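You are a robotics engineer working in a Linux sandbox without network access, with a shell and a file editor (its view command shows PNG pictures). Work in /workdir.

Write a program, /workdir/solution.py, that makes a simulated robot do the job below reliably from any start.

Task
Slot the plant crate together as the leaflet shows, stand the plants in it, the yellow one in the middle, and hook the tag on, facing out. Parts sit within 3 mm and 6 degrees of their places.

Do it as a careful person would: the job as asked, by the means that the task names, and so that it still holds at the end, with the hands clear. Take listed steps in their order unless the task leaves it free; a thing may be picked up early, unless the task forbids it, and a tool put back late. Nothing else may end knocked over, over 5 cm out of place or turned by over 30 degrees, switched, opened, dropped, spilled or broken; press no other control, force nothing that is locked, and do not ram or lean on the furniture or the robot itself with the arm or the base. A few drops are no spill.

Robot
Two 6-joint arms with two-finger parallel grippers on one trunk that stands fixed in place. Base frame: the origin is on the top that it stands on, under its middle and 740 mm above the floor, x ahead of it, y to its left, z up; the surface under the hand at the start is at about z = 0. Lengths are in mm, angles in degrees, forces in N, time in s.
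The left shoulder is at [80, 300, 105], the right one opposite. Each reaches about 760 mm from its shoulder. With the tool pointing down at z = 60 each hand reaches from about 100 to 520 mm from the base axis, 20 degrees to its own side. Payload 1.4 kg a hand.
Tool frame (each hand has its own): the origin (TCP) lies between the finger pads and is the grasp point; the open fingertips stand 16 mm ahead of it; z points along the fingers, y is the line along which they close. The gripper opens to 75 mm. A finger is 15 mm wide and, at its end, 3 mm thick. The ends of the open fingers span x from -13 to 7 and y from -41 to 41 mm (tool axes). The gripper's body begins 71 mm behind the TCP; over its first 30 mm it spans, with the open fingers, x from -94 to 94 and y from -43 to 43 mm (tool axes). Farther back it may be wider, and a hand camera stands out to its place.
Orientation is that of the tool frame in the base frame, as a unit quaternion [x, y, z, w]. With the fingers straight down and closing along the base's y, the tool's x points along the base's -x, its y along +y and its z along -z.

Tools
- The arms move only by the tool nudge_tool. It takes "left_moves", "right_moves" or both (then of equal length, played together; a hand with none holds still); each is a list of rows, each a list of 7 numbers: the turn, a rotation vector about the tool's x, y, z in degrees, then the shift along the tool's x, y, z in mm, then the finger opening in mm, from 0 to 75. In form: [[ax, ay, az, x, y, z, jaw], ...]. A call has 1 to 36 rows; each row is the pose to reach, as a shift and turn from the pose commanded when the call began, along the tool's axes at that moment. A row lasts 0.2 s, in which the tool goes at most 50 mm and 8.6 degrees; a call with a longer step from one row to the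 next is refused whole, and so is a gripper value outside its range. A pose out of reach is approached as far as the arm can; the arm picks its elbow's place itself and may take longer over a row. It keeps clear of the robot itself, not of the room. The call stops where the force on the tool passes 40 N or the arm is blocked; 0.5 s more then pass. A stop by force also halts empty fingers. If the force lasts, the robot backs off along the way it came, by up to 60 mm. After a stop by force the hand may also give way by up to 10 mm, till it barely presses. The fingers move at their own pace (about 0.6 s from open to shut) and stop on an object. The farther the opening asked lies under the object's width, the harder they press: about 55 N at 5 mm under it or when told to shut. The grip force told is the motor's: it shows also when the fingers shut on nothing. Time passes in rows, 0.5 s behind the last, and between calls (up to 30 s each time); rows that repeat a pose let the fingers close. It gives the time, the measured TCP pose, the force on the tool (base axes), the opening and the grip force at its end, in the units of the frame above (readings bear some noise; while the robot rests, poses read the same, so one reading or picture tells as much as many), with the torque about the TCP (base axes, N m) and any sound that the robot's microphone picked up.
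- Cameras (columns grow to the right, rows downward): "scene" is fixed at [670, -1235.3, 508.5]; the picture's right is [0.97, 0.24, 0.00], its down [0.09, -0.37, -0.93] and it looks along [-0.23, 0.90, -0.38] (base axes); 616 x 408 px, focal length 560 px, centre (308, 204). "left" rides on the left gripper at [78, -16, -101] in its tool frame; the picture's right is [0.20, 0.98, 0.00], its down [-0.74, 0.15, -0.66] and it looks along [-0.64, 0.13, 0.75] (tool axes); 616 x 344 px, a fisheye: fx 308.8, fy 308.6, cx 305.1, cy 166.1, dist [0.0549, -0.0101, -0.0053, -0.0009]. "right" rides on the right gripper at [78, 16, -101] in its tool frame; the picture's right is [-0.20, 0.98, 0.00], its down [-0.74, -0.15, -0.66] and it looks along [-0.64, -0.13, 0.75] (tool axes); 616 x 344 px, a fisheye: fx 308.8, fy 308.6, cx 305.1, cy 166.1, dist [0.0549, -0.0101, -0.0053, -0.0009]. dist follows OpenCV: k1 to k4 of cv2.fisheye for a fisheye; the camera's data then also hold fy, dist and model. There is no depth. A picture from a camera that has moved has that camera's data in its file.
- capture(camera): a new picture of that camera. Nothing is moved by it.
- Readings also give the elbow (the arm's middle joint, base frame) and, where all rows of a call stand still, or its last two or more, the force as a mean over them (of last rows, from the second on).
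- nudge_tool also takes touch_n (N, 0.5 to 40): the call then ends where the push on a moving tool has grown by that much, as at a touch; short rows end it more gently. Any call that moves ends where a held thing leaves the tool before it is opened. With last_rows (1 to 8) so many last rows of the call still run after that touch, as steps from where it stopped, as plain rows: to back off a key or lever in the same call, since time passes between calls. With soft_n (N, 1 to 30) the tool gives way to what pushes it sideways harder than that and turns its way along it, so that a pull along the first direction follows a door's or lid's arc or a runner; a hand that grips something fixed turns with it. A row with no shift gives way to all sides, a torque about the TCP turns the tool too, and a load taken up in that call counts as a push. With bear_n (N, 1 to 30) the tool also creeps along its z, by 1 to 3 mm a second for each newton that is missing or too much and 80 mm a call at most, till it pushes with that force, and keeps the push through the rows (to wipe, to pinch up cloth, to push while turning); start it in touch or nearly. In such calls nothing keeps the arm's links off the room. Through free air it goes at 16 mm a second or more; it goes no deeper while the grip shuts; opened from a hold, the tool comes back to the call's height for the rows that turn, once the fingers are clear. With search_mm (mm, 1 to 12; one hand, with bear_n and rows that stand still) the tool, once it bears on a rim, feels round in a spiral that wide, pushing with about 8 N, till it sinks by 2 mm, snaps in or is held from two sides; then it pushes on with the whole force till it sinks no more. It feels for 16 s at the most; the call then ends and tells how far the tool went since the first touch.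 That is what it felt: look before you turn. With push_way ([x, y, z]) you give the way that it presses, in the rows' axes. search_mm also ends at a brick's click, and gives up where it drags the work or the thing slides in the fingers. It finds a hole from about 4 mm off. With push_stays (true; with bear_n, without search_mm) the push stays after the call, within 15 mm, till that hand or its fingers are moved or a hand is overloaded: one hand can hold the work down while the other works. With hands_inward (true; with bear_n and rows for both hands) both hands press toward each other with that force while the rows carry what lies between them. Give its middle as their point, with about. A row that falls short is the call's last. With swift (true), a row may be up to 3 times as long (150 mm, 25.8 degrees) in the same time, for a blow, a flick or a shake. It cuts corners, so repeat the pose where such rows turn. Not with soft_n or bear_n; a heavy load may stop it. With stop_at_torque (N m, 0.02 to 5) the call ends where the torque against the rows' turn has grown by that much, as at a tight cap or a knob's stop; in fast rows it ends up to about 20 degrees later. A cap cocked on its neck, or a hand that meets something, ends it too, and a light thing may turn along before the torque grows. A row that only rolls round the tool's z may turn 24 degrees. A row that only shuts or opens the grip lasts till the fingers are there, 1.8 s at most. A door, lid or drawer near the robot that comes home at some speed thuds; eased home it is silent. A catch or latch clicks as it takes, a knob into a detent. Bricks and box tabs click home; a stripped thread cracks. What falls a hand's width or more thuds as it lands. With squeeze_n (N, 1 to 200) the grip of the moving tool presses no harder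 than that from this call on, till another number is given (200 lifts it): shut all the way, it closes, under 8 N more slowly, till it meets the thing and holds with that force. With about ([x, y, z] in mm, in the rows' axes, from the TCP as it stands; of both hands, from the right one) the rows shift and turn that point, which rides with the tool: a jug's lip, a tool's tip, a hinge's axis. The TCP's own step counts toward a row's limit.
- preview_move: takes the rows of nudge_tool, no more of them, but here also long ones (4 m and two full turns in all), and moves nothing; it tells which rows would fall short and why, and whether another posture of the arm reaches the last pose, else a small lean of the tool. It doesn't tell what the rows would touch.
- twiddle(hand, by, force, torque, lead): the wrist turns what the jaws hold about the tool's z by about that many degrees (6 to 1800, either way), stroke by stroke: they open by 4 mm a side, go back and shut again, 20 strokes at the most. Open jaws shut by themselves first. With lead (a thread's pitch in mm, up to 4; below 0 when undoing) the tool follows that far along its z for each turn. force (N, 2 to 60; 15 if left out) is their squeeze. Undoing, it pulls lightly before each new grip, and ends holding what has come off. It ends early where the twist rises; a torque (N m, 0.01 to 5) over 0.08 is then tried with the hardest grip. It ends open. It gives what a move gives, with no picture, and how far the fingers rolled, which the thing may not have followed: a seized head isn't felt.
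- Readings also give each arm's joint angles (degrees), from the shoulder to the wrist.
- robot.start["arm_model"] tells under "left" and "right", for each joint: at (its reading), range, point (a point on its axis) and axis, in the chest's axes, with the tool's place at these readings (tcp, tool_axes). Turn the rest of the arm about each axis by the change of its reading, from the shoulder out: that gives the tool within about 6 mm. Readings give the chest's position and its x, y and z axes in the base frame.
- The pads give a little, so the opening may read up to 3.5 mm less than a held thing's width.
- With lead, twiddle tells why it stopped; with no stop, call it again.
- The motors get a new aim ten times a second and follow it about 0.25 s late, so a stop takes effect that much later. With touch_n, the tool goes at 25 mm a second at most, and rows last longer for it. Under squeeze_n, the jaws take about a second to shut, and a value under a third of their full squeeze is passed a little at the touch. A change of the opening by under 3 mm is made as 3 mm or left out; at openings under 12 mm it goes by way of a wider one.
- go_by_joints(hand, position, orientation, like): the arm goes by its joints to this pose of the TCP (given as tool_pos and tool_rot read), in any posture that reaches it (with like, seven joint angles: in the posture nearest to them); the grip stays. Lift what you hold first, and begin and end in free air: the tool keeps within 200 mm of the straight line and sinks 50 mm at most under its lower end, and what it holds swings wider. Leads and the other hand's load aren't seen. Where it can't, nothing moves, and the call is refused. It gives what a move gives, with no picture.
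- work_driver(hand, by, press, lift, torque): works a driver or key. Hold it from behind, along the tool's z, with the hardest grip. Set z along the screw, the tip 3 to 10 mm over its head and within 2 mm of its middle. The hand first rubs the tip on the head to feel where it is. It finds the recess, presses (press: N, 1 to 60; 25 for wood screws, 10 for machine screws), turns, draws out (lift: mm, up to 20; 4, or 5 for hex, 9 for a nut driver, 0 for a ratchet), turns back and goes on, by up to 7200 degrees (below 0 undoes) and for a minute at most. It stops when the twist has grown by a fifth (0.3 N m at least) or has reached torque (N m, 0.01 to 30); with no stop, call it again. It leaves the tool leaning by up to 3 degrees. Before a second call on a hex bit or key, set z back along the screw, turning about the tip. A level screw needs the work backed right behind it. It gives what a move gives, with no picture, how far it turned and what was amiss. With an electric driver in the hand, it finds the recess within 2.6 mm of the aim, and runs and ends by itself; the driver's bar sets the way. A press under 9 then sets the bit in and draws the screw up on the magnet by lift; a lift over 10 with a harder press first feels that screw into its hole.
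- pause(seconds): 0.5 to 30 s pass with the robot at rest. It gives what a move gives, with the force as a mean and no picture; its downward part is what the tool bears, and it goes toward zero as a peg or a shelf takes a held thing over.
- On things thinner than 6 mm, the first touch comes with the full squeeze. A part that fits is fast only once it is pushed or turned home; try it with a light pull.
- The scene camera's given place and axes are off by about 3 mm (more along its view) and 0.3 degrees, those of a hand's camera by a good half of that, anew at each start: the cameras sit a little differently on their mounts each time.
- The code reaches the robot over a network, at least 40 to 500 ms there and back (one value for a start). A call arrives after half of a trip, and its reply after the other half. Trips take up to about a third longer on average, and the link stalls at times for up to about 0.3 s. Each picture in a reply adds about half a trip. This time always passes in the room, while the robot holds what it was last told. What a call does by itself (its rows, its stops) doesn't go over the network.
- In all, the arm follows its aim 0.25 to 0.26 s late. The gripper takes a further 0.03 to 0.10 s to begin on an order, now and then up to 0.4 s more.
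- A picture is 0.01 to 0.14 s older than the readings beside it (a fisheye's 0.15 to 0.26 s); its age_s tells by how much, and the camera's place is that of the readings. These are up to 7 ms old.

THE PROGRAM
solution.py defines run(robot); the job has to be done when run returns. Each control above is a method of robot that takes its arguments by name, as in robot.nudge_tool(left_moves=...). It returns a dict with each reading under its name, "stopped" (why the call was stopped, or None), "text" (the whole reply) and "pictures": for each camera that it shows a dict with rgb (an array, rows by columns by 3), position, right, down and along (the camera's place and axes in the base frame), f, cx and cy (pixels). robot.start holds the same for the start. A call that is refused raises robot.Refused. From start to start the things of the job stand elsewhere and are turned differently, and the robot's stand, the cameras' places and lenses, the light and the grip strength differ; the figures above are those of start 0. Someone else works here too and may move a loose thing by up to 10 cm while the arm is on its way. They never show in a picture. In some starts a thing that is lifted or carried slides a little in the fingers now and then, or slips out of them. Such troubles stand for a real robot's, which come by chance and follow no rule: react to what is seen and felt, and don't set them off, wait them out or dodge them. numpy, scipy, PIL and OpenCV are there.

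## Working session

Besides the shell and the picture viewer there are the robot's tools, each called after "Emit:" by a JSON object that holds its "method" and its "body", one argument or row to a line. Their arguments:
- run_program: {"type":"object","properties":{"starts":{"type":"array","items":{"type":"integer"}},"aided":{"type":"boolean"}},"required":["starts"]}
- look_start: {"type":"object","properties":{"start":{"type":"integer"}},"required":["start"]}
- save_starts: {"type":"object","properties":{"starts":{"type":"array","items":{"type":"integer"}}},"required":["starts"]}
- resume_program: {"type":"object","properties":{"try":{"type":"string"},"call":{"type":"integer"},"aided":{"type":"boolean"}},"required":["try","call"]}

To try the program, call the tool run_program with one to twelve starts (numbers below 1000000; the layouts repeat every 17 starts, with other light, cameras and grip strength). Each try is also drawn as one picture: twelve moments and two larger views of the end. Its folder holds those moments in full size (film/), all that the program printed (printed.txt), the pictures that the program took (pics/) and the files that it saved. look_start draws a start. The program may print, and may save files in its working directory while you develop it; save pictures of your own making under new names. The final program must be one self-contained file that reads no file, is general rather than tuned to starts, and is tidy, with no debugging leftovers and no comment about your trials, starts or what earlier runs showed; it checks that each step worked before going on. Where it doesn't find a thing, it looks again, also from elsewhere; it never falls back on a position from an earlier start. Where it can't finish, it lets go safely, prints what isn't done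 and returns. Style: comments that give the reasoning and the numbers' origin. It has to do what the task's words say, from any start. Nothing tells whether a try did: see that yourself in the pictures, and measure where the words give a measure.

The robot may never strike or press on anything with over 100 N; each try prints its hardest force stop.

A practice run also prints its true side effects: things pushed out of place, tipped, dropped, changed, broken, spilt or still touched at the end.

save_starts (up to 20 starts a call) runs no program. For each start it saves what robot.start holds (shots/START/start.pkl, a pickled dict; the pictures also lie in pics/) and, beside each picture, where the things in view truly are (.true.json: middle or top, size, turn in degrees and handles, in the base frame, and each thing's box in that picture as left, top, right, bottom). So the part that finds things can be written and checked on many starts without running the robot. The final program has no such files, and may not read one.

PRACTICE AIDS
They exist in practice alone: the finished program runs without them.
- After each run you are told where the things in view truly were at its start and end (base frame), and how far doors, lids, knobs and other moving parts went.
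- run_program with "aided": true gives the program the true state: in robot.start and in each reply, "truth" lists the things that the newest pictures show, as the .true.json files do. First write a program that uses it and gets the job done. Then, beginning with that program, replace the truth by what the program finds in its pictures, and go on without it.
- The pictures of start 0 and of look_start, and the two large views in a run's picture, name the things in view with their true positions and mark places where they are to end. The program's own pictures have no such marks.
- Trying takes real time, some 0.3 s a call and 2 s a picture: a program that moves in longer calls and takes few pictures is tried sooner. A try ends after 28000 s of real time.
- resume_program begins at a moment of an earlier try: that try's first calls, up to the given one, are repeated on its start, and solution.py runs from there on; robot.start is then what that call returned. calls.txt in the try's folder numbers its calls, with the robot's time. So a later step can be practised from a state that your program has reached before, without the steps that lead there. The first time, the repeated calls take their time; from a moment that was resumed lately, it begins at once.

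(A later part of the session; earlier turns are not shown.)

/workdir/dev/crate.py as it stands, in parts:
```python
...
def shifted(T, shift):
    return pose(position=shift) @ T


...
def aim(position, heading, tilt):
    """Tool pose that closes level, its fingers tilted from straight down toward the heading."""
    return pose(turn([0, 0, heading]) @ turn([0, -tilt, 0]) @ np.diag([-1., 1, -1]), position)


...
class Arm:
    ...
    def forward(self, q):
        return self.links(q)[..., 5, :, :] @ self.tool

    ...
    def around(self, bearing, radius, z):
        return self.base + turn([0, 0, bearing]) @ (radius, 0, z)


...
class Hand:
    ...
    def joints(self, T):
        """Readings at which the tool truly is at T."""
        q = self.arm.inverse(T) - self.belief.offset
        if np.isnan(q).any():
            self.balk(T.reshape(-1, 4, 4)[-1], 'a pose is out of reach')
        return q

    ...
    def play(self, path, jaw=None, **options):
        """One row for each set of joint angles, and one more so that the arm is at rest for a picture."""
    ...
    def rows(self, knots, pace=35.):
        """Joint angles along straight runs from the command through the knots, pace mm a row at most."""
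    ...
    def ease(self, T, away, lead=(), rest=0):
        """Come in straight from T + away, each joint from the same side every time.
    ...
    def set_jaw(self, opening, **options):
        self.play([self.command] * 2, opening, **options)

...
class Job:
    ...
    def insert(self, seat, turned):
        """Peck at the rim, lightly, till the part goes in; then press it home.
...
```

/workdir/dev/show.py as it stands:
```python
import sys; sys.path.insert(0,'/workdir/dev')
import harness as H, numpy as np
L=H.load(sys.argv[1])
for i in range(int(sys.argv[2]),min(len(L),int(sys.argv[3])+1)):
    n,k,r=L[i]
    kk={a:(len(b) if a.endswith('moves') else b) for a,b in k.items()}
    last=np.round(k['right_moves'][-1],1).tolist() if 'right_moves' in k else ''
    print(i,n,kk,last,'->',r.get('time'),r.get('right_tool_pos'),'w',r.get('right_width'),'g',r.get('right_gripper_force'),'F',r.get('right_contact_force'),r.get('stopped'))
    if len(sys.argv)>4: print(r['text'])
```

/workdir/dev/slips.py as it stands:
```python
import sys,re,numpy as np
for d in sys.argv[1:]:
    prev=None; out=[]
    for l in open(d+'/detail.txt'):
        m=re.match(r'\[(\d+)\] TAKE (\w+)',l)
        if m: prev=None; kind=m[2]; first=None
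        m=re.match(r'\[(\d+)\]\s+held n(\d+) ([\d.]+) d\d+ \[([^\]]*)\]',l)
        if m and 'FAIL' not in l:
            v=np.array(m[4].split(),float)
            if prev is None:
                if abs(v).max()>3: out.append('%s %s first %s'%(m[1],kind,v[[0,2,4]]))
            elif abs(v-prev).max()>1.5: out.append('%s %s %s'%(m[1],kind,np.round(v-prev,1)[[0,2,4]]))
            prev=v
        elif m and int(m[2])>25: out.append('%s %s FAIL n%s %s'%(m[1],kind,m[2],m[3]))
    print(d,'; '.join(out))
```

```bash
cd /workdir; cat src/b_vision.py src/d_search.py; sed -n 283,296p src/e_job.py
```

```text
# ---------------------------------------------------------------- pictures

# The hand camera on the tool, from the robot's description; the filter finds the rest.
CAMERA = pose(Rotation.from_matrix([[-.203, -.7405, -.643], [.979, -.1535, -.133],
                                    [0, -.655, .754]]).as_matrix(), (77.6, 16, -101.1))
# Corners of a finger in the tool frame; y counts outward from its pad.
FINGER = np.array([(4, 0, 16.5), (-4, 0, 16.5), (4, 2, 16.5), (3, 9, -7.5), (-17, 0, -3),
                   (3, 25, -46), (-45, 1, -35), (4, 25, -68), (4, 0, -68), (-60, 1, -55)], float)
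SIGHT = unit(np.array([-.45, -.05, .89]))  # from the camera past the fingertips, in tool axes
DIRECTIONS = 8  # edge directions told apart in a search


class View:
    """One picture of the hand camera, with the gripper masked out."""

    def __init__(self, picture, opening):
        axes = np.array([picture['right'], picture['down'], picture['along']], float).T
        self.read_pose = pose(Rotation.from_matrix(axes).as_matrix(), picture['position'])
        self.focal = np.array([picture['f'], picture['fy']])
        self.centre = np.array([picture['cx'], picture['cy']])
        self.lens = np.r_[np.asarray(picture['dist'])[::-1], 1]
        self.rgb = np.ascontiguousarray(picture['rgb'])
        self.image = cv2.GaussianBlur(self.rgb.astype(np.float32), (0, 0), .6)
        self.size = np.array(self.rgb.shape[1::-1])
        self.maps = {}
        free = np.ones(self.rgb.shape[:2], np.uint8)
        fingers = [(FINGER + (0, opening / 2, 0)) * (1, side, 1) for side in (-1, 1)]
        solids = [f[part] for f in fingers for part in (np.r_[0:5], np.r_[0, 3:10])]
        solids.append([(x, y, z) for x in (8, -60) for y in (-55, 55) for z in (-64, -90)])
        for corners in solids:
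            outline = self.project(apply(inv(CAMERA), corners)).astype(np.int32)
            cv2.fillConvexPoly(free, cv2.convexHull(outline), 0)
        self.free = cv2.erode(free, np.ones((11, 11), np.uint8))

    def bend(self, angle):
        return angle * np.polyval(self.lens, angle * angle)

    def project(self, points):
        r = np.hypot(points[..., 0], points[..., 1]) + 1e-9
        angle = np.minimum(np.arctan2(r, points[..., 2]), 1.5)
        return self.centre + self.focal * points[..., :2] * (self.bend(angle) / r)[..., None]

    def rays(self, pixels):
        d = (pixels - self.centre) / self.focal
        table = np.linspace(0, 1.4, 300)
        angle = np.interp(norm(d, axis=-1, keepdims=True), self.bend(table), table)
        return np.concatenate([unit(d) * np.sin(angle), np.cos(angle)], -1)

    def cells(self, pixels, before_fingers=False):
        """Row, column and whether the room shows there."""
        inside = ((pixels > 3) & (pixels < self.size - 4)).all(-1)
        column, row = np.moveaxis(np.clip(np.rint(pixels).astype(int), 0, self.size - 1), -1, 0)
        return row, column, inside & ((self.free[row, column] > 0) | before_fingers)

    def edge_maps(self, blur):
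        """How much each pixel looks like an edge in each direction, 0 to 1, spread by blur pixels."""
        if blur not in self.maps:
            image = np.sqrt(self.image + 8) * 2  # evens out the grain between dark and bright
            gx, gy = cv2.Sobel(image, cv2.CV_32F, 1, 0), cv2.Sobel(image, cv2.CV_32F, 0, 1)
            angles = np.arange(DIRECTIONS) * np.pi / DIRECTIONS
            across = np.array([contrast(gy * np.cos(a) - gx * np.sin(a)) for a in angles], np.float32)
            maps = np.clip((across - 2 * np.roll(across, DIRECTIONS // 2, 0)) / 6, 0, 1) * self.free
            square = np.ones((2 * blur + 1,) * 2, np.uint8)
            self.maps[blur] = np.array([cv2.GaussianBlur(cv2.dilate(m, square), (0, 0), .6 * blur)
                                        for m in maps])
        return self.maps[blur]

    def direction(self, points, tangents):
        d = self.project(points + tangents) - self.project(points)
        return np.rint(np.arctan2(d[..., 1], d[..., 0]) / np.pi * DIRECTIONS).astype(int) % DIRECTIONS


def contrast(step):
    """Size of a step in red, green and blue; a change of hue counts double."""
    return np.sqrt(step.mean(-1) ** 2 + 4 * step.var(-1))


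def facing(shape, T):
    """The shape and its pose T in the camera frame; a pot's outline is the one seen from there."""
    if not shape.is_round:
        return shape, T
    x, y, z = inv(T)[:3, 3]
    return (pot_shape(max(10, round(np.hypot(x, y), -1)), round(z, -1)),
            T @ flat(yaw=np.degrees(np.arctan2(-y, -x))))


def hidden(points, bodies):
    """Whether the sight line to each point (camera frame) passes through a box of the bodies."""
    result = np.zeros(len(points), bool)
    for shape, T in bodies:
        back = inv(T)
        ray = points @ back[:3, :3].T
        ray[np.abs(ray) < 1e-9] = 1e-9
        boxes = np.array(shape.boxes, float) + [[.05], [-.05]] - back[:3, 3]
        a, b = boxes[:, 0] / ray[:, None], boxes[:, 1] / ray[:, None]
        enter, leave = np.minimum(a, b).max(2), np.maximum(a, b).min(2)
        result |= ((enter < leave) & (enter < 1) & (leave > 0)).any(1)
    return result


class Samples:
    """The edge samples of the bodies (shape, pose in the camera frame) that the picture can show."""

    def __init__(self, view, bodies, others):
        count = len(bodies)
        bodies = [facing(shape, T) for shape, T in bodies + others]
        points = np.vstack([apply(T, s.points) for s, T in bodies])
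        tangents = np.vstack([s.tangents @ T[:3, :3].T for s, T in bodies])
        bevels = np.vstack([s.bevels @ T[:3, :3].T for s, T in bodies])
        owner = np.concatenate([np.full(len(s.line), i) for i, (s, _) in enumerate(bodies)])
        line = np.concatenate([s.line for s, _ in bodies]) + 1000 * owner
        weight = np.concatenate([s.weight for s, _ in bodies])
        pixels = view.project(points)
        along = view.project(points + .5 * tangents) - pixels
        end_on = norm(along, axis=1) * norm(points, axis=1) < .1 * view.focal[0]
        before_fingers = apply(CAMERA, points)[:, 0] > 6.5
        k = np.flatnonzero(view.cells(pixels, before_fingers)[2] & (points[:, 2] > 5) & ~end_on & (weight > 0))
        k = k[~hidden(points[k], bodies)]
        # A rounded edge shows inside the sharp one as an outline, and hardly at all as a crease.
        across = unit(np.cross(points, tangents))
        out, radius = (across * bevels).sum(1), norm(bevels, axis=1) / np.sqrt(2)
        points = points - (np.sign(out) * np.maximum(np.abs(out) - radius, 0))[:, None] * across
        pixels, weight = view.project(points), np.where(np.abs(out) < radius, .15, weight)
        # Two edges that run side by side under 2.5 pixels apart blur into one: leave both out.
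        a, b = k[cKDTree(pixels[k]).query_pairs(6, output_type='ndarray')].T
        along, apart = unit(along), pixels[a] - pixels[b]
        gap = np.abs(apart[:, 0] * along[a, 1] - apart[:, 1] * along[a, 0])
        clash = (line[a] != line[b]) & (np.abs((along[a] * along[b]).sum(1)) > .9) & (gap > .4) & (gap < 2.5)
        k = np.setdiff1d(k[owner[k] < count], np.r_[a[clash], b[clash]])
        self.points, self.tangents, self.pixels, self.along = points[k], tangents[k], pixels[k], along[k]
        self.owner, self.line, self.weight = owner[k], line[k], weight[k]


def find_edges(view, samples, reach):
    """For each sample: its normal, how far along it the picture has an edge, and how strong."""
    pixels, along, line = samples.pixels, samples.along, samples.line
    normal = along[:, ::-1] * (-1, 1)
    s = np.arange(-reach - 1, reach + 1.01, .5)
    grid = (pixels[:, None, None] + s[:, None, None] * normal[:, None, None]
            + np.array([-1, 0, 1])[:, None] * along[:, None, None])
    grid = grid.reshape(len(pixels), -1, 2).astype(np.float32)
    profile = cv2.remap(view.image, grid, None, cv2.INTER_CUBIC, borderMode=cv2.BORDER_REPLICATE)
    profile = profile.reshape(len(pixels), len(s), 3, 3).mean(2)
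    step, s = profile[:, 2:] - profile[:, :-2], s[1:-1]
    total, count = step.copy(), np.ones((len(pixels), 1, 1))
    for j in 1, 2:  # neighbours on the same edge vote together, against the wood's grain
        same = ((line[j:] == line[:-j]) & (norm(pixels[j:] - pixels[:-j], axis=1) < 9))[:, None, None]
        total[j:] += step[:-j] * same
        total[:-j] += step[j:] * same
        count[j:] += same
        count[:-j] += same
    size = contrast(total / count) * 8 / np.sqrt(np.abs(profile.mean((1, 2))) + 8)[:, None]
    peak = (size[:, 1:-1] >= size[:, :-2]) & (size[:, 1:-1] > size[:, 2:])
    score = np.where(peak, np.sqrt(size[:, 1:-1]) * np.exp(-.5 * (s[1:-1] / (.6 * reach)) ** 2), 0)
    i, j = np.arange(len(pixels)), score.argmax(1) + 1
    before, top, after = size[i, j - 1], size[i, j], size[i, j + 1]
    offset = s[j] + .25 * (before - after) / np.minimum(before - 2 * top + after, -1e-6)
    return normal, np.clip(offset, -reach - 1, reach + 1), np.where(score.max(1) > 0, top, 0)


@dataclass
class Match:
    T: np.ndarray            # pose in the camera frame
    covariance: np.ndarray   # of a twist in its own axes
    places: np.ndarray       # of the pieces on it
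    samples: Samples
    found: np.ndarray        # which samples lie on an edge of the picture
    surprise: float = 0.     # squared distance from the expected pose, in units of its spread

    @property
    def seen(self):
        return self.samples.weight.sum()

    @property
    def share(self):
        return (self.samples.weight * self.found).sum() / (self.seen + 5)


def posed(pieces, T):
    return [(p.shape, T @ p.at) for p in pieces]


def fit(view, pieces, expected, spread, others, T):
    """Pull the outline, starting at T, onto the picture's edges, against a prior pose of that covariance.

    The first piece is rigid; each of the others may stray on it by the slack of its seat.
    """
    likely = np.array([p.likely() for p in pieces])
    places, loose = likely.copy(), np.arange(1, len(pieces))
    prior = block_diag(inv(spread), *(np.diag(np.power(p.kind.slack, -2.)) for p in pieces[1:]))
    for reach in 7, 4, 3, 2, 2:
        samples = Samples(view, [(p.shape, T @ at) for p, at in zip(pieces, places)], others)
        if len(samples.line) < 12:
            return Match(T, spread, places, samples, np.zeros(len(samples.line), bool))
        normal, offset, strength = find_edges(view, samples, reach)
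        target = samples.pixels + normal * offset[:, None]
        trust = samples.weight * np.clip((strength - 1) / 5, 0, 1)
        local = apply(inv(T @ places)[samples.owner], samples.points[:, None])
        for _ in range(3):
            frames = (T @ places)[samples.owner]
            points = apply(frames, local)[:, 0]
            pixels = view.project(points)
            miss = ((target - pixels) * normal).sum(1)
            slope = 10 * ((view.project(points + .1 * np.eye(3)[:, None]) - pixels) * normal).sum(2).T
            whole, own = slope @ T[:3, :3], (slope[:, None] @ frames[:, :3, :3])[:, 0]
            own = np.c_[own, np.radians(np.cross(local[:, 0], own))]
            J = np.hstack([whole, np.radians(np.cross(apply(inv(T), points), whole))]
                          + [own * (samples.owner == i)[:, None] for i in loose])
            weighted = J.T * trust / (1 + (4 * miss / reach) ** 2) ** 2
            covariance = inv(weighted @ J + prior)
            strain = untwist(np.vstack([[inv(expected) @ T], (inv(likely) @ places)[1:]])).ravel()
            step = twist((covariance @ (weighted @ miss - prior @ strain)).reshape(-1, 6))
            T, places[1:] = T @ step[0], places[1:] @ step[1:]
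    allowed = .6 + .35 * view.focal[0] / norm(points, axis=1)  # pixels, and the outline's 0.35 mm
    return Match(T, covariance[:6, :6], places, samples, (np.abs(miss) < allowed) & (strength > 2.5))


def likely_poses(view, samples, expected, spread, rng, count=3):
    """The best few of many poses drawn from the prior, scored on the blurred edge maps."""
    k = rng.choice(len(samples.line), 150, p=samples.weight / samples.weight.sum())
    direction = view.direction(samples.points[k], samples.tangents[k])
    poses = expected @ twist(1.6 * rng.normal(size=(4000, 6)) @ np.linalg.cholesky(spread).T)
    pixels = view.project(apply(poses @ inv(expected), samples.points[k]))
    row, column, shows = view.cells(pixels)
    score = np.where(shows, view.edge_maps(2)[direction, row, column], .25).mean(1)
    best = []
    for _ in range(count):
        i = score.argmax()
        best.append(poses[i])
        score[np.abs(pixels[:, :15] - pixels[i, :15]).mean((1, 2)) < 2.5] = -1
    return best


def track(view, pieces, expected, spread, others, rng):
    """Fit from the expected pose and, unless that is plainly right, from other likely ones."""
    def surprise(match):
        jump = untwist(inv(expected) @ match.T)
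        return jump @ inv(spread) @ jump

    matches = [fit(view, pieces, expected, spread, others, expected)]
    if matches[0].share < .8:
        samples = Samples(view, posed(pieces, expected), others)
        if len(samples.line) >= 12:
            matches += [fit(view, pieces, expected, spread, others, start)
                        for start in likely_poses(view, samples, expected, spread, rng)]
    match = max(matches, key=lambda m: m.share - .005 * surprise(m) + .02 * (m is matches[0]))
    match.surprise = surprise(match)
    return match

# ---------------------------------------------------------------- finding things

def level_camera(belief, shots):
    """Joint offsets from a sweep: both sight lines to a feature share a plane with the camera's way."""
    sift, matcher = cv2.SIFT_create(700), cv2.BFMatcher()
    features = [sift.detectAndCompute(cv2.cvtColor(v.rgb, cv2.COLOR_RGB2GRAY), v.free) for v, _ in shots]
    pairs = []
    for i, ((keys_a, a), (keys_b, b)) in enumerate(zip(features, features[1:])):
        if len(keys_a) > 10 and len(keys_b) > 10:
            good = [m for m, n in matcher.knnMatch(a, b, k=2) if m.distance < .7 * n.distance]
            if len(good) > 10:
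                pairs.append((i, shots[i][0].rays(np.array([keys_a[m.queryIdx].pt for m in good])),
                              shots[i + 1][0].rays(np.array([keys_b[m.trainIdx].pt for m in good]))))
    q = np.array([q for _, q in shots])
    mean, spread = belief.offset.copy(), np.sqrt(np.diag(belief.P)[belief.OFFSET])

    def misses(offset):
        C = belief.arm.forward(q + offset) @ CAMERA
        result = [(offset - mean) / spread]
        for i, a, b in pairs:
            way, a, b = C[i + 1, :3, 3] - C[i, :3, 3], a @ C[i, :3, :3].T, b @ C[i + 1, :3, :3].T
            angle = np.degrees((unit(np.cross(way, a)) * b).sum(1))
            # False matches are capped, and a pair counts as 3 readings good to 0.1 degrees,
            # because all its features share the noise of the joint readings.
            result.append(.4 * np.arctan(angle / .4) / .1 * np.sqrt(3 / len(a)))
        return np.concatenate(result)

    result = least_squares(misses, mean)
    belief.reset(belief.OFFSET, result.x, np.full(6, .15))
    belief.P[belief.OFFSET, belief.OFFSET] += inv(result.jac.T @ result.jac)


class Plan:
    """Pictures laid over each other on a grid, as seen from above at a chosen height."""
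    STEP = 4.

    def __init__(self, shots, centre, reach):
        self.shots = shots
        ticks = np.arange(-reach, reach + 1, self.STEP)
        self.grid = np.stack(np.meshgrid(centre[0] + ticks, centre[1] + ticks, [0.], indexing='ij'), -1)[:, :, 0]

    def layer(self, z, read, unseen):
        """Mean over the pictures of read(view, camera rotation, points, row, column)."""
        total, count = .2 * unseen, .2
        for view, camera in self.shots:
            points = apply(inv(camera), self.grid + z * UP).astype(np.float32)
            row, column, shows = view.cells(view.project(points))
            weight = shows * np.minimum(1, (300 / norm(points, axis=-1)) ** 2)  # near pictures are sharper
            total, count = total + weight * read(view, camera[:3, :3], points, row, column), count + weight
        return (total / count).astype(np.float32)

    def edges(self, z):
        angles = np.arange(DIRECTIONS) * np.pi / DIRECTIONS
        tangents = np.c_[np.cos(angles), np.sin(angles), 0 * angles]
        edges = self.layer(z, lambda view, R, points, row, column: view.edge_maps(1)[
            view.direction(points, (tangents @ R)[:, None, None].astype(np.float32)), row, column], .1)
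        return edges - cv2.GaussianBlur(edges.mean(0), (0, 0), 4)  # else clutter fits any outline

    def colour(self, z, mask):
        return self.layer(z, lambda view, R, points, row, column: cv2.GaussianBlur(
            mask(*np.moveaxis(view.image, -1, 0)).astype(np.float32), (0, 0), 2)[row, column], .3)

    def peaks(self, score, count):
        """Grid cells of the highest scores, 20 mm apart at least."""
        score = score.copy()
        for _ in range(count):
            cell = np.unravel_index(score.argmax(), score.shape)
            yield cell
            score[norm(self.grid - self.grid[cell], axis=-1) < 20] = -np.inf

    def outlines(self, pieces):
        """Likely x, y, yaw of the pieces, by sliding their upper edges over the grid at every turn."""
        rows = []
        for piece in pieces:
            shape = piece.shape
            points, tangents = apply(piece.at, shape.points), shape.tangents @ piece.at[:3, :3].T
            upper = (np.abs(tangents[:, 2]) < .1) & (shape.points[:, 2] > shape.points[:, 2].min() + 1)
            if not shape.is_round:
                rows.append(np.c_[points, np.arctan2(tangents[:, 1], tangents[:, 0]), shape.weight][upper])
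        rows = np.vstack(rows)
        total = np.cumsum(np.sqrt(rows[:, 4]))
        x, y, z, angle, _ = rows[np.searchsorted(total, np.linspace(0, total[-1] * .999, 220))].T
        z = 2 * np.rint(z / 2)
        pad, size = int(np.hypot(x, y).max() / self.STEP) + 2, len(self.grid)
        layers = {h: np.pad(self.edges(h), ((0, 0), (pad, pad), (pad, pad)))
                  for h in np.unique(z)}
        best, best_yaw = np.zeros((size, size)), np.zeros((size, size))
        for yaw in range(-180, 180, 3):
            cells = np.rint(apply(flat(yaw=yaw), np.c_[x, y, z]) / self.STEP).astype(int) + pad
            directions = np.rint((angle + np.radians(yaw)) / np.pi * DIRECTIONS).astype(int) % DIRECTIONS
            score = np.zeros((size, size), np.float32)
            for (i, j, _), h, d in zip(cells, z, directions):
                score += layers[h][d, i:i + size, j:j + size]
            best_yaw[score > best] = yaw
            best = np.maximum(best, score)
        return [(*self.grid[cell][:2], best_yaw[cell]) for cell in self.peaks(best, 5)]

    def plants(self, blossom):
        """Likely places of plants: blossom 80 mm over the table with terracotta under it."""
        score = self.colour(80, blossom) * (self.colour(20, terracotta) + .1) * (self.colour(45, terracotta) + .1)
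        score = cv2.GaussianBlur(score, (0, 0), 2)
        return [(*self.grid[cell][:2], 0) for cell in self.peaks(score, 10) if score[cell] > .05]


# Ratios of the channels, so that they hold in any light; pale wood has blue above half its green.
def pink(r, g, b):
    return (r > 2 * g) & (b > g) & (r > 1.3 * b) & (r > 30)


def yellow(r, g, b):
    return (b < .38 * g) & (g > .58 * r) & (r > g) & (r > 50)


def terracotta(r, g, b):
    return (g > .3 * r) & (g < .62 * r) & (b < .9 * g) & (r > 30)


def blooms(view, T, blossom):
    """Whether that colour shows over a pot at T (camera frame); None if the place is out of view."""
    points = np.array(list(itertools.product(range(-15, 16, 5), range(-15, 16, 5), (75, 85))))
    row, column, shows = view.cells(view.project(apply(T, points)))
    if shows.mean() > .7:
        return bool(blossom(*view.image[row, column][shows].T).mean() > .08)

        raise GiveUp('the %s cannot be found' % thing.name)

    # ------------------------------------------------------------ choosing grasps

    def rate(self, kind, place, grasps, space, opening, lift, lean=0.):
        """Cost of each grasp on a part at that place, and the turn of the part that gives it."""
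        ways = np.array(list(itertools.product(kind.yaws, np.unique([-lean, 0, lean]))))
        turns = np.array([flat(yaw=yaw) @ pose(turn([roll, 0, 0])) for yaw, roll in ways])
        T = place @ turns[:, None] @ grasps
        cost = (space.cost(T, skin(opening)) + .5 * space.cost(backed(T, kind.run_in), skin(opening))
                + .5 * space.cost(shifted(T, lift), skin(kind.width)) + np.abs(ways[:, 1:]))
        return cost.min(0), turns[cost.argmin(0)]

    def rate_seat(self, seat, grasps):
```

```bash
cd /workdir; python3 dev/slips.py runs/015_start* runs/014_start*; for d in runs/015_start*; do echo $d; grep -E "SAY|STAGE|FIND|FAIL" $d/detail.txt | cut -c1-150 | head -12; grep miss $d/detail.txt | awk '{printf "%s ", $0; print ""}' | cut -c1-80 | tail -4; done
```

```text
runs/015_start10 
runs/015_start4 72 post [ 1.6  1.5 -0.3]; 96 post first [ 0.8  5.1 -1.6]; 126 post [ 2.1  3.7 -1.9]; 168 post [ 1.2  1.7 -0.3]; 374 plant [2.7 3.2 0.7]; 400 tag first [-0.1 -3.1  0.1]
runs/015_start5 53 post [ 0.8  1.6 -1.5]; 217 end first [ 1.   4.2 -1.3]; 306 plant first [-5.6  4.1 -1.7]; 309 plant [-1.4  1.5  4.6]; 360 plant first [-3.9  0.2 -0.7]; 393 tag first [ 0.7 -3.8  0.6]
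runs/015_start6 367 tag first [-3.3 -7.4 -1.6]
runs/015_start8 303 plant first [-5.7 -3.1 -0.7]; 357 plant first [-8.8 -3.  -0.7]; 390 tag first [-0.9 -4.9 -0.4]
runs/015_start9 328 plant first [-9.  -3.2 -1.4]; 379 plant first [-3.9 -1.6 -0.8]; 412 tag first [-4.4 -5.7 -0.7]
runs/014_start13 216 end first [-0.1  3.6 -0.3]; 277 plant first [-4.2 -2.2 -0.4]; 307 plant first [-4.9 -2.5 -0.4]; 358 plant first [-3.2 -0.5 -0.5]; 391 tag first [ 0.3 -4.3  0. ]
runs/014_start15 276 plant first [-3.3 -1.8 -0.1]; 306 plant first [-5.5 -2.  -0.4]
runs/014_start3 321 plant first [-4.5 -0.6 -1.6]; 403 tag first [ 1.5 -4.6 -0.2]
runs/014_start5 319 plant first [-4.2  0.4 -0.8]; 324 plant [1.2 6.4 0.9]
runs/015_start10
[157] SAY Trying again: stopped in row 4 (right hand): the held thing left the tool; the commanded pose is now the measured one
[160] SAY Stopped: a long slat has left the fingers.  Not done: long slat, long slat, end slat, end slat, plant, plant, plant, tag.
[71]  miss [ 1.1  0.2 -0.4 -0.2 -0.1 -0.2] w 23.4 
[101]  miss [-0.6 -0.3 -0.6  0.5 -0.1  0.5] w 23.1 
[128]  miss [-0.   0.4 -0.2  0.1 -0.3 -0.7] w 23.4 
[156]  miss [ 0.3  0.4 -0.6  0.3  0.4 -0.1] w 5.2 
runs/015_start4
[205]   held n7 0.00 d0 [-0.8 -0.1  2.   0.1 -0.4  0. ] mount [ 0.9  0.8 -2.9] w 5.1 FAIL
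[233]   held n8 0.61 d0 [-0.6 -0.1  0.5  0.1  0.3 -0. ] mount [ 0.9  0.9 -3. ] w 5.1 FAIL
[259]   held n7 0.61 d0 [-0.8 -0.   3.6 -0.   0.7 -0.1] mount [ 0.9  1.  -3.1] w 5.1 FAIL
[287]   held n3 0.00 d0 [-0.4 -0.   2.8  0.1  0.6 -0. ] mount [ 0.9  1.2 -3.4] w 5.1 FAIL
[294]   see other pink plant n38 0.81 d0 [ 689.4 -336.7   -0. ] off [ 0.5  0.3  0.4 -0.5  0.5 -2. ] FAIL None
[349]   held n5 0.00 d0 [-1.6 -0.2  0.  -0.2  0.   0.2] mount [ 0.9  1.7 -3.9] w 51.3 FAIL
[351]   held n0 0.00 d0 [-1.6 -0.2  0.  -0.2  0.   0.2] mount [ 0.9  1.7 -3.9] w 51.3 FAIL
[378]   held n19 0.79 d0 [ 1.4 -0.2  0.8  0.1  0.2  0. ] mount [ 0.9  1.4 -3.9] w 50.6 FAIL
[380]   held n0 0.00 d0 [ 1.4 -0.2  0.8  0.1  0.2  0. ] mount [ 0.9  1.4 -3.9] w 50.6 FAIL
[382]   held n0 0.00 d0 [ 1.4 -0.2  0.8  0.1  0.2  0. ] mount [ 0.9  1.4 -3.9] w 50.6 FAIL
[426]   refit end slat n3 0.00 d0 [113.9   0.6  20.    0.    0.   89.4] FAIL None
[426] SAY The crate is built, planted and tagged.
[306]  miss [ 0.8  1.3  2.7 -0.   0.1  0.2] w 50.6 
[336]  miss [2.  1.4 2.4 0.3 0.7 0.3] w 51.5 
[369]  miss [ 1.   2.5  3.2 -0.2  0.2  0.3] w 50.8 
[400]  miss [ 0.6  0.4  2.5  0.2 -0.   0.3] w 13.3 
runs/015_start5
[174]   held n9 0.56 d0 [-1.2 -0.1 -0.8  0.1 -0.   0.1] mount [-1.  -0.1  0.5] w 5.1 FAIL
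[204]   held n8 0.61 d0 [-1.9 -0.1 -0.9  0.2 -0.3  0.1] mount [-1.  -0.1  0.4] w 5.1 FAIL
[232]   held n8 0.61 d0 [ 0.3  0.1  5.7 -0.  -1.1  0.1] mount [-1.   0.4  0.3] w 5.1 FAIL
[260]   held n8 0.58 d0 [-0.5  0.   0.1 -0.1 -0.8  0.1] mount [-1.   0.4  0.2] w 5.1 FAIL
[289]   held n15 0.75 d0 [-1.3 -0.2 -1.5  0.2  0.5 -0.1] mount [-1.   0.4  0.2] w 51.0 FAIL
[309] STAGE
[318]   see yellow plant n0 0.00 d0 [ 686.9 -536.    -0. ] off [ 0.4  0.4  0.5  2.3 -0.7 -1. ] FAIL None
[371]   held n21 0.69 d0 [-4.3 -0.4  0.9  0.   0.1  0.2] mount [-1.   0.4  0.1] w 51.3 FAIL
[373]   held n0 0.00 d0 [-4.3 -0.4  0.9  0.   0.1  0.2] mount [-1.   0.4  0.1] w 51.3 FAIL
[375]   held n0 0.00 d0 [-4.2 -0.4  0.9  0.   0.1  0.2] mount [-1.   0.4  0.1] w 51.3 FAIL
[415]   refit post n0 0.00 d0 [-114.1  -44.2   20.     0.     0.     0.5] FAIL None
[415]   refit end slat n8 0.00 d0 [114.9   1.6  20.    0.    0.   90. ] FAIL None
[306]  miss [ 3.6  0.3 -2.2  0.3  0.9  0.2] w 51.0 
[330]  miss [ 2.  -0.4  1.6  0.3  0.3  0.2] w 50.7 
[360]  miss [ 3.2 -1.4  0.5 -0.   0.5 -0.3] w 51.3 
[393]  miss [-0.1 -1.1  2.6  0.8 -0.3 -0.2] w 13.3 
runs/015_start6
[53]   see crate floor n13 0.73 d0 [ 431.7 -234.6  -16.2] off [ 0.4  0.8 -0.8 -1.4 -0.6  3.3] FAIL None
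[167]   held n11 0.59 d0 [ 0.3 -0.   0.3  0.1  0.2  0. ] mount [-1.7  0.2 -0.9] w 5.0 FAIL
[195]   held n11 0.58 d0 [-0.7 -0.   1.6  0.1 -0.   0.1] mount [-1.8  0.4 -1. ] w 5.0 FAIL
[223]   held n7 0.00 d0 [ 0.6  0.   0.1 -0.1  0.3 -0.1] mount [-1.8  0.5 -1.2] w 5.0 FAIL
[257]   held n0 0.00 d0 [-1.9  0.  -0.2 -0.1  0.2  0.1] mount [-1.8  0.5 -1.4] w 5.0 FAIL
[286]   held n20 0.80 d0 [-3.7 -0.2 -2.   0.2  0.7 -0.1] mount [-1.8  0.7 -1.8] w 51.2 FAIL
[288]   held n1 0.00 d0 [-3.7 -0.2 -2.   0.2  0.7 -0.1] mount [-1.8  0.7 -1.8] w 51.2 FAIL
[314]   held n2 0.00 d0 [-1.5 -0.1 -0.4 -0.1  0.3  0.1] mount [-1.8  0.8 -2. ] w 50.5 FAIL
[316]   held n0 0.00 d0 [-1.5 -0.1 -0.4 -0.1  0.3  0.1] mount [-1.8  0.8 -2. ] w 50.5 FAIL
[343]   held n14 0.74 d0 [-2.  -0.3 -2.2  0.4  0.  -0.3] mount [-1.8  0.7 -2. ] w 51.2 FAIL
[345]   held n0 0.00 d0 [-2.  -0.3 -2.2  0.4  0.  -0.3] mount [-1.8  0.7 -2. ] w 51.2 FAIL
[347]   held n0 0.00 d0 [-2.  -0.3 -2.2  0.4  0.  -0.3] mount [-1.8  0.7 -2. ] w 51.2 FAIL
[275]  miss [ 1.7 -0.5  4.5  0.   0.5  0.5] w 51.2 
[303]  miss [-0.6 -1.5  2.6  0.1 -0.5  0.1] w 50.5 
[334]  miss [1.5 0.1 2.6 0.  0.1 0.4] w 51.2 
[367]  miss [ 4.6  0.2  5.2 -0.2  0.5  0.6] w 13.2 
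runs/015_start8
[175]   held n10 0.56 d0 [-0.9 -0.1  2.2  0.   0.1  0.1] mount [-2.6  0.5  0.3] w 5.2 FAIL
[205]   held n11 0.66 d0 [-0.3 -0.  -2.5  0.1  0.2  0.1] mount [-2.6  0.5  0.2] w 5.2 FAIL
[231]   held n6 0.00 d0 [ 0.5  0.   2.1 -0.1 -0.2  0.1] mount [-2.6  0.5  0.3] w 4.9 FAIL
[257]   held n7 0.58 d0 [-0.6  0.   1.8 -0.1 -1.1  0. ] mount [-2.6  0.5  0.2] w 5.2 FAIL
[286]   held n9 0.00 d0 [-0.  -0.3  1.3  0.2  1.  -0.1] mount [-2.6  0.6  0. ] w 50.7 FAIL
[306] STAGE
[315]   see yellow plant n0 0.00 d0 [ 695.9 -546.4    0. ] off [ 0.5 -0.   0.2 -0.6  0.3  4.1] FAIL None
[366]   held n16 0.76 d0 [-8.7 -0.3 -3.  -0.1 -0.6  0.3] mount [-2.6  0.3  0.1] w 51.5 FAIL
[368]   held n0 0.00 d0 [-8.7 -0.3 -3.  -0.1 -0.6  0.3] mount [-2.6  0.3  0.1] w 51.5 FAIL
[370]   held n0 0.00 d0 [-8.7 -0.3 -3.  -0.1 -0.6  0.3] mount [-2.6  0.3  0.1] w 51.5 FAIL
[412]   refit post n0 0.00 d0 [-112.4  -44.4   20.     0.     0.    -1.5] FAIL None
[412]   refit end slat n7 0.00 d0 [115.7   0.7  20.    0.1   0.1  90.3] FAIL None
[303]  miss [ 5.6 -3.   2.6  0.   0.9 -0.4] w 52.0 
[327]  miss [ 2.7 -0.8  2.1  0.1  0.   0.2] w 51.2 
[357]  miss [ 8.3 -0.9  3.1  0.1  1.  -0.3] w 51.5 
[390]  miss [ 2.3 -1.2  3.9  0.4  0.3  0.2] w 13.3 
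runs/015_start9
[182]   held n10 0.53 d0 [-0.7 -0.1  1.8  0.2  0.1  0.1] mount [ 1.3 -0.4  0.3] w 5.1 FAIL
[212]   held n11 0.62 d0 [-0.8 -0.1  0.5  0.2  0.1  0.1] mount [ 1.3 -0.3  0.3] w 5.0 FAIL
[246]   held n2 0.00 d0 [-1.9 -0.1  0.3 -0.1  0.6  0.1] mount [ 1.3 -0.2 -0. ] w 5.0 FAIL
[272]   held n7 0.55 d0 [-1.3 -0.   2.  -0.1  0.   0. ] mount [ 1.2 -0.1 -0.2] w 5.1 FAIL
[279]   see other pink plant n28 0.73 d1 [ 691.7 -391.3    0. ] off [ 0.3 -0.1 -0.2  1.1 -0.6 -3.2] FAIL None
[303]   held n14 0.58 d0 [-1.2 -0.2 -1.6 -0.2  1.3  0.2] mount [ 1.2  0.  -0.5] w 51.0 FAIL
[331] STAGE
[333]   see plant board n80 0.72 d5 [ 666.8 -475.3  -29.1] off [ 0.2  0.3 -0.6  0.9  0.1 -3.1] FAIL None
[340]   see yellow plant n0 0.00 d0 [ 735.6 -503.4    0. ] off [ 0.1  0.4 -0.7  1.1 -0.6 -4. ] FAIL None
[388]   held n0 0.00 d0 [-4.3 -0.4 -1.   0.3 -0.9 -0.1] mount [ 1.1 -0.2 -0.7] w 50.7 FAIL
[390]   held n0 0.00 d0 [-4.3 -0.4 -1.   0.3 -0.9 -0.1] mount [ 1.1 -0.2 -0.7] w 50.7 FAIL
[392]   held n0 0.00 d0 [-4.3 -0.4 -1.   0.3 -0.9 -0.1] mount [ 1.1 -0.2 -0.7] w 50.7 FAIL
[328]  miss [ 7.6 -0.8  4.8  0.   1.4 -0.3] w 50.9 
[349]  miss [ 0.1  0.3  2.6 -0.4  2.   0.1] w 51.2 
[379]  miss [3.4 1.1 2.1 0.2 0.4 0.1] w 50.7 
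[412]  miss [ 3.7  0.   3.1  0.1  0.7 -0. ] w 13.1 
```

```bash
cd /workdir; python3 dev/show.py 015_start9 319 328; grep -E "^\[(31[5-9]|32[0-9])\]" runs/015_start9/detail.txt | cut -c1-140;  python3 dev/show.py 015_start8 349 357; python3 dev/show.py 015_start6 360 367
```

```text
319 nudge_tool {'right_moves': 29} [0.9, -0.2, 0.9, 0.6, 5.5, 68.9, 75.0] -> 594.9 [700.0, -395.6, 50.9] w 75.0 g 0.1 F [-5.7, 1.8, -1.4] None
320 capture {'camera': 'right'}  -> None None w None g None F None None
321 nudge_tool {'right_moves': 36} [-15.8, -29.6, 8.6, -143.2, 115.5, -325.4, 75.0] -> 603.7 [613.2, -259.3, 390.7] w 75.0 g 0.1 F [7.6, 1.1, 7.1] None
322 nudge_tool {'right_moves': 36} [15.6, 29.0, -8.7, 244.8, -214.8, 171.3, 75.0] -> 611.5 [699.6, -395.8, 57.1] w 75.0 g 0.0 F [-14.1, 1.2, -1.8] None
323 nudge_tool {'right_moves': 11} [-0.0, -0.0, 0.0, 0.1, -0.0, 2.0, 75.0] -> 614.2 [700.5, -396.0, 56.9] w 75.0 g 0.1 F [-3.4, 0.2, -0.7] None
324 capture {'camera': 'right'}  -> None None w None g None F None None
325 nudge_tool {'right_moves': 3, 'squeeze_n': 10} [0.0, 0.0, 0.0, 0.0, 0.0, -0.0, 0.0] -> 617.2 [700.4, -396.0, 52.6] w 50.9 g 11.7 F [6.1, 0.2, 1.5] None
326 nudge_tool {'right_moves': 3} [0.0, 0.0, 0.0, 0.0, 0.0, -0.0, 0.0] -> 618.3 [700.4, -395.8, 52.3] w 50.9 g 11.4 F [3.2, 0.1, 0.4] None
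327 nudge_tool {'right_moves': 5} [-0.0, -0.0, 0.0, -8.5, -1.2, -26.4, 0.0] -> 619.9 [684.3, -393.7, 65.6] w 50.9 g 11.2 F [-2.9, 0.5, -2.5] None
328 capture {'camera': 'right'}  -> None None w None g None F None None
[317]     blooms pink 0.68 True
[317]   see other pink plant n90 0.95 d0 [ 705.8 -396.1    0. ] off [ 0.1  1.2 -0.3 -0.2 -0.4 -3.4] 
[317]   lag [ -1.  20. -20.  20.  -1.  -1.]
[320]     blooms pink 0.64 True
[320]   see other pink plant n90 0.95 d0 [ 705.4 -395.9    0. ] off [ 0.1  1.2 -0.3 -0.1 -0.6 -3.3] 
[320]   lag [ -1.  16. -20.  17.  -2.  -1.]
[324]     blooms pink 0.84 True
[324]   see other pink plant n97 0.92 d0 [ 705.2 -395.8   -0. ] off [ 0.1  1.3 -0.4 -0.  -0.6 -3.3] 
[324]   lag [ -1.  20. -20.  20.  -3.   0.]
[328]   held n100 0.80 d2 [-9.  -0.  -3.2 -0.1 -1.4  0.1] mount [ 1.2 -0.  -0.5] w 50.9 
[328]  miss [ 7.6 -0.8  4.8  0.   1.4 -0.3] w 50.9
349 capture {'camera': 'right'}  -> None None w None g None F None None
350 nudge_tool {'right_moves': 32} [-0.2, -0.5, 0.0, -3.9, 1.8, 66.9, 75.0] -> 647.5 [687.7, -545.6, 69.4] w 74.9 g 0.0 F [-5.2, 1.8, -0.4] None
351 capture {'camera': 'right'}  -> None None w None g None F None None
352 nudge_tool {'right_moves': 36} [0.3, 1.0, -0.4, 7.0, -4.3, 1.2, 75.0] -> 655.5 [682.6, -547.8, 62.6] w 74.9 g 0.0 F [-4.6, 2.6, -0.8] None
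353 capture {'camera': 'right'}  -> None None w None g None F None None
354 nudge_tool {'right_moves': 3, 'squeeze_n': 10} [0.0, -0.0, 0.0, 0.0, 0.0, 0.0, 0.0] -> 658.8 [681.2, -547.6, 54.8] w 51.5 g 10.2 F [4.9, -1.0, 0.4] None
355 nudge_tool {'right_moves': 3} [0.0, -0.0, 0.0, 0.0, 0.0, 0.0, 0.0] -> 659.9 [681.2, -547.6, 54.8] w 51.5 g 10.3 F [4.7, -0.9, 0.3] None
356 nudge_tool {'right_moves': 5} [0.0, 0.0, -0.0, -12.2, -2.7, -24.8, 0.0] -> 661.5 [669.3, -543.5, 73.7] w 51.5 g 10.1 F [4.5, -1.6, -0.6] None
357 capture {'camera': 'right'}  -> None None w None g None F None None
360 nudge_tool {'right_moves': 29} [-0.2, 0.4, 0.1, 0.3, 1.7, 0.9, 34.0] -> 657.7 [618.7, -603.9, 50.6] w 34.0 g 0.0 F [-1.1, 0.3, 0.2] None
361 capture {'camera': 'right'}  -> None None w None g None F None None
362 nudge_tool {'right_moves': 28} [-0.0, 0.3, -0.0, 0.5, -1.3, 0.2, 34.0] -> 664.1 [618.5, -605.2, 49.1] w 34.0 g 0.0 F [-3.1, 1.2, -0.2] None
363 capture {'camera': 'right'}  -> None None w None g None F None None
364 nudge_tool {'right_moves': 3, 'squeeze_n': 15} [-0.0, -0.0, 0.0, 0.0, 0.0, 0.0, 0.0] -> 666.8 [617.4, -604.8, 43.2] w 13.2 g 15.5 F [3.2, -1.9, 1.0] None
365 nudge_tool {'right_moves': 3} [-0.0, -0.0, 0.0, 0.0, 0.0, 0.0, 0.0] -> 667.9 [617.4, -604.8, 43.2] w 13.2 g 14.9 F [1.9, -1.6, -1.3] None
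366 nudge_tool {'right_moves': 7} [-0.0, 0.0, 0.0, -11.2, -0.8, -45.9, 0.0] -> 669.9 [599.7, -597.5, 85.8] w 13.2 g 15.3 F [4.2, -1.7, 1.0] None
367 capture {'camera': 'right'}  -> None None w None g None F None None
```

```bash
cd /workdir; cp solution.py dev/wrapper.py; cat > solution.py <<'E'
import sys; sys.path.insert(0,'/workdir/dev')
import crate as C, numpy as np
def run(robot):
    job=C.Job(robot); h=job.hand; a=job.arm
    log=[]
    note=h.note
    def n2(r): note(r); log.append(r)
    h.note=n2
    def show(tag):
        r=log[-1]; print('%-28s'%tag,r['time'],r['right_tool_pos'],'cmd',np.round(a.forward(h.command)[:3,3],1),r['right_contact_force'],np.round(h.command-h.belief.q,2))
    h.play(h.rows([h.joints(C.aim(a.around(-62,450,170),-62,30))]))
    for rad,tilt in ((640,55),):
        T=C.aim(a.around(-62,rad,70),-62,tilt)
        away=-70*T[:3,2]
        for mode in ('still','pause','jaw','jaw small','squeeze only','short rest'):
            h.play(h.rows([h.joints(C.shifted(T,away))]),75)
            h.ease(T,away,rest=0 if mode=='short rest' else 9); show('approach')
            if mode in('still','short rest'):
                h.play([h.command]*2); show('still rows'); h.play([h.command]*12); show('still rows')
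            if mode=='pause':
                h.note(robot.pause(seconds=3)); show('pause')
            if mode=='jaw small':
                h.set_jaw(70); show('jaw 70')
            if mode=='squeeze only':
                h.play([h.command]*2,squeeze_n=10); show('squeeze only')
            h.set_jaw(0,squeeze_n=10); show('shut')
            h.set_jaw(0); show('shut again')
            h.set_jaw(75,squeeze_n=200); show('open')
E
```

```text
(no output)
```

Emit:
{"method": "run_program", "body": {
  "starts": [0],
  "aided": true
}}

```text
start 0: the program ran to its end; ended at 123 s after 38 calls; force stops 0; side effects: none; picture: runs/016_start0/film.png
truly, at the start (base frame, mm): crate floor middle [467.0, -282.0, 10.0], turned -39.0 degrees; grooved corner post middle [91.0, -97.0, 44.0], turned -41.0 degrees; grooved corner post middle [130.0, -131.0, 44.0], turned 49.0 degrees; grooved corner post middle [169.0, -165.0, 44.0], turned 49.0 degrees; grooved corner post middle [209.0, -199.0, 44.0], turned -41.0 degrees; long slat middle [301.0, 26.0, 33.0], turned -41.0 degrees; long slat middle [261.0, -19.0, 33.0], turned -41.0 degrees; end slat middle [165.0, -42.0, 33.0], turned -41.0 degrees; end slat middle [253.0, -118.0, 33.0], turned -41.0 degrees; pink dwarf dianthus middle [603.0, -474.0, 54.0], turned 44.0 degrees; yellow dwarf dianthus middle [700.0, -548.0, 54.0], turned 114.0 degrees; pink dwarf dianthus middle [710.0, -442.0, 54.0], turned -176.0 degrees; chalk tag middle [579.0, -580.0, 34.0], turned -46.0 degrees; plant crate leaflet middle [563.0, 4.0, 133.0], turned -45.0 degrees; crate timber board middle [222.0, -65.0, 10.0], turned -41.0 degrees
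truly, at the end (base frame, mm): crate floor middle [467.0, -282.0, 10.0], turned -39.0 degrees; grooved corner post middle [91.0, -97.0, 44.0], turned -41.0 degrees; grooved corner post middle [130.0, -131.0, 44.0], turned 49.0 degrees; grooved corner post middle [169.0, -165.0, 44.0], turned 49.0 degrees; grooved corner post middle [209.0, -199.0, 44.0], turned -41.0 degrees; long slat middle [301.0, 26.0, 33.0], turned -41.0 degrees; long slat middle [261.0, -19.0, 33.0], turned -41.0 degrees; end slat middle [165.0, -42.0, 33.0], turned -41.0 degrees; end slat middle [253.0, -118.0, 33.0], turned -41.0 degrees; pink dwarf dianthus middle [603.0, -474.0, 54.0], turned 44.0 degrees; yellow dwarf dianthus middle [700.0, -548.0, 54.0], turned 114.0 degrees; pink dwarf dianthus middle [710.0, -442.0, 54.0], turned -176.0 degrees; chalk tag middle [579.0, -580.0, 34.0], turned -46.0 degrees; plant crate leaflet middle [563.0, 4.0, 133.0], turned -45.0 degrees; crate timber board middle [222.0, -65.0, 10.0], turned -41.0 degrees
again                   62.9 [359.8, -864.6, 70.8] cmd [ 360.4 -865.1   70. ] [0.2, -0.6, -0.3] [ 0.05  0.2  -0.14 -0.1   0.06 -0.13]
open                         64.7 [360.0, -864.6, 70.8] cmd [ 360.4 -865.1   70. ] [-0.4, 2.1, 0.5] [-0.01  0.24 -0.29  0.1  -0.1  -0.17]
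approach                     73.4 [359.3, -865.2, 72.1] cmd [ 360.4 -865.1   70. ] [-2.9, 3.0, -0.1] [ 0.1   0.35 -0.28  0.14  0.07  0.13]
jaw 70                       74.7 [359.6, -865.5, 72.5] cmd [ 360.4 -865.1   70. ] [-0.7, 0.2, -0.1] [ 0.07  0.38 -0.38  0.39 -0.02  0.08]
shut                         80.2 [359.7, -865.8, 70.1] cmd [ 360.4 -865.1   70. ] [0.3, 0.4, 0.3] [ 0.03  0.02 -0.11  0.23 -0.17  0.08]
shut again                   81.6 [359.7, -865.8, 70.1] cmd [ 360.4 -865.1   70. ] [-0.8, -0.8, -1.3] [ 0.03  0.02 -0.11  0.23 -0.17  0.08]
open                         83.5 [359.8, -865.7, 70.1] cmd [ 360.4 -865.1   70. ] [0.1, -0.8, -0.1] [ 0.02  0.03 -0.13  0.24 -0.18  0.07]
approach                     92.2 [359.5, -865.5, 72.4] cmd [ 360.4 -865.1   70. ] [-1.6, 3.7, -0.2] [ 0.13  0.22  0.06 -0.12  0.18  0.1 ]
squeeze only                 93.5 [359.5, -865.5, 72.4] cmd [ 360.4 -865.1   70. ] [-2.1, 3.1, -0.3] [ 0.13  0.22  0.06 -0.12  0.18  0.1 ]
shut                         99.2 [359.9, -865.2, 71.7] cmd [ 360.4 -865.1   70. ] [-1.0, 0.1, 0.2] [ 0.01  0.17  0.03 -0.11 -0.1   0.03]
shut again                   100.6 [359.9, -865.1, 71.7] cmd [ 360.4 -865.1   70. ] [0.0, -0.2, 0.3] [ 0.01  0.19 -0.01 -0.09 -0.1   0.02]
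open                         102.3 [359.7, -865.3, 71.7] cmd [ 360.4 -865.1   70. ] [-0.2, -0.3, 0.2] [ 0.04  0.17  0.03 -0.11 -0.08  0.04]
approach                     109.2 [359.1, -865.5, 73.2] cmd [ 360.4 -865.1   70. ] [-1.6, 4.0, -0.4] [ 0.18  0.56 -0.63  0.57  0.27  0.05]
still rows                   110.5 [359.1, -865.6, 73.2] cmd [ 360.4 -865.1   70. ] [-2.1, 3.1, -0.8] [ 0.19  0.57 -0.68  0.66  0.24 -0.  ]
still rows                   113.8 [359.2, -865.6, 73.3] cmd [ 360.4 -865.1   70. ] [-2.2, 2.8, -0.4] [ 0.18  0.56 -0.64  0.63  0.24 -0.01]
shut                         119.5 [359.4, -865.5, 70.3] cmd [ 360.4 -865.1   70. ] [-0.6, -0.1, -0.9] [ 0.12  0.14 -0.28  0.28  0.05 -0.13]
shut again                   120.9 [359.4, -865.5, 70.3] cmd [ 360.4 -865.1   70. ] [-0.6, 0.2, 1.3] [ 0.12  0.14 -0.28  0.28  0.05 -0.13]
open                         122.6 [359.6, -865.4, 70.3] cmd [ 360.4 -865.1   70. ] [-0.1, 1.1, 0.6] [ 0.09  0.14 -0.28  0.28  0.03 -0.14]
```

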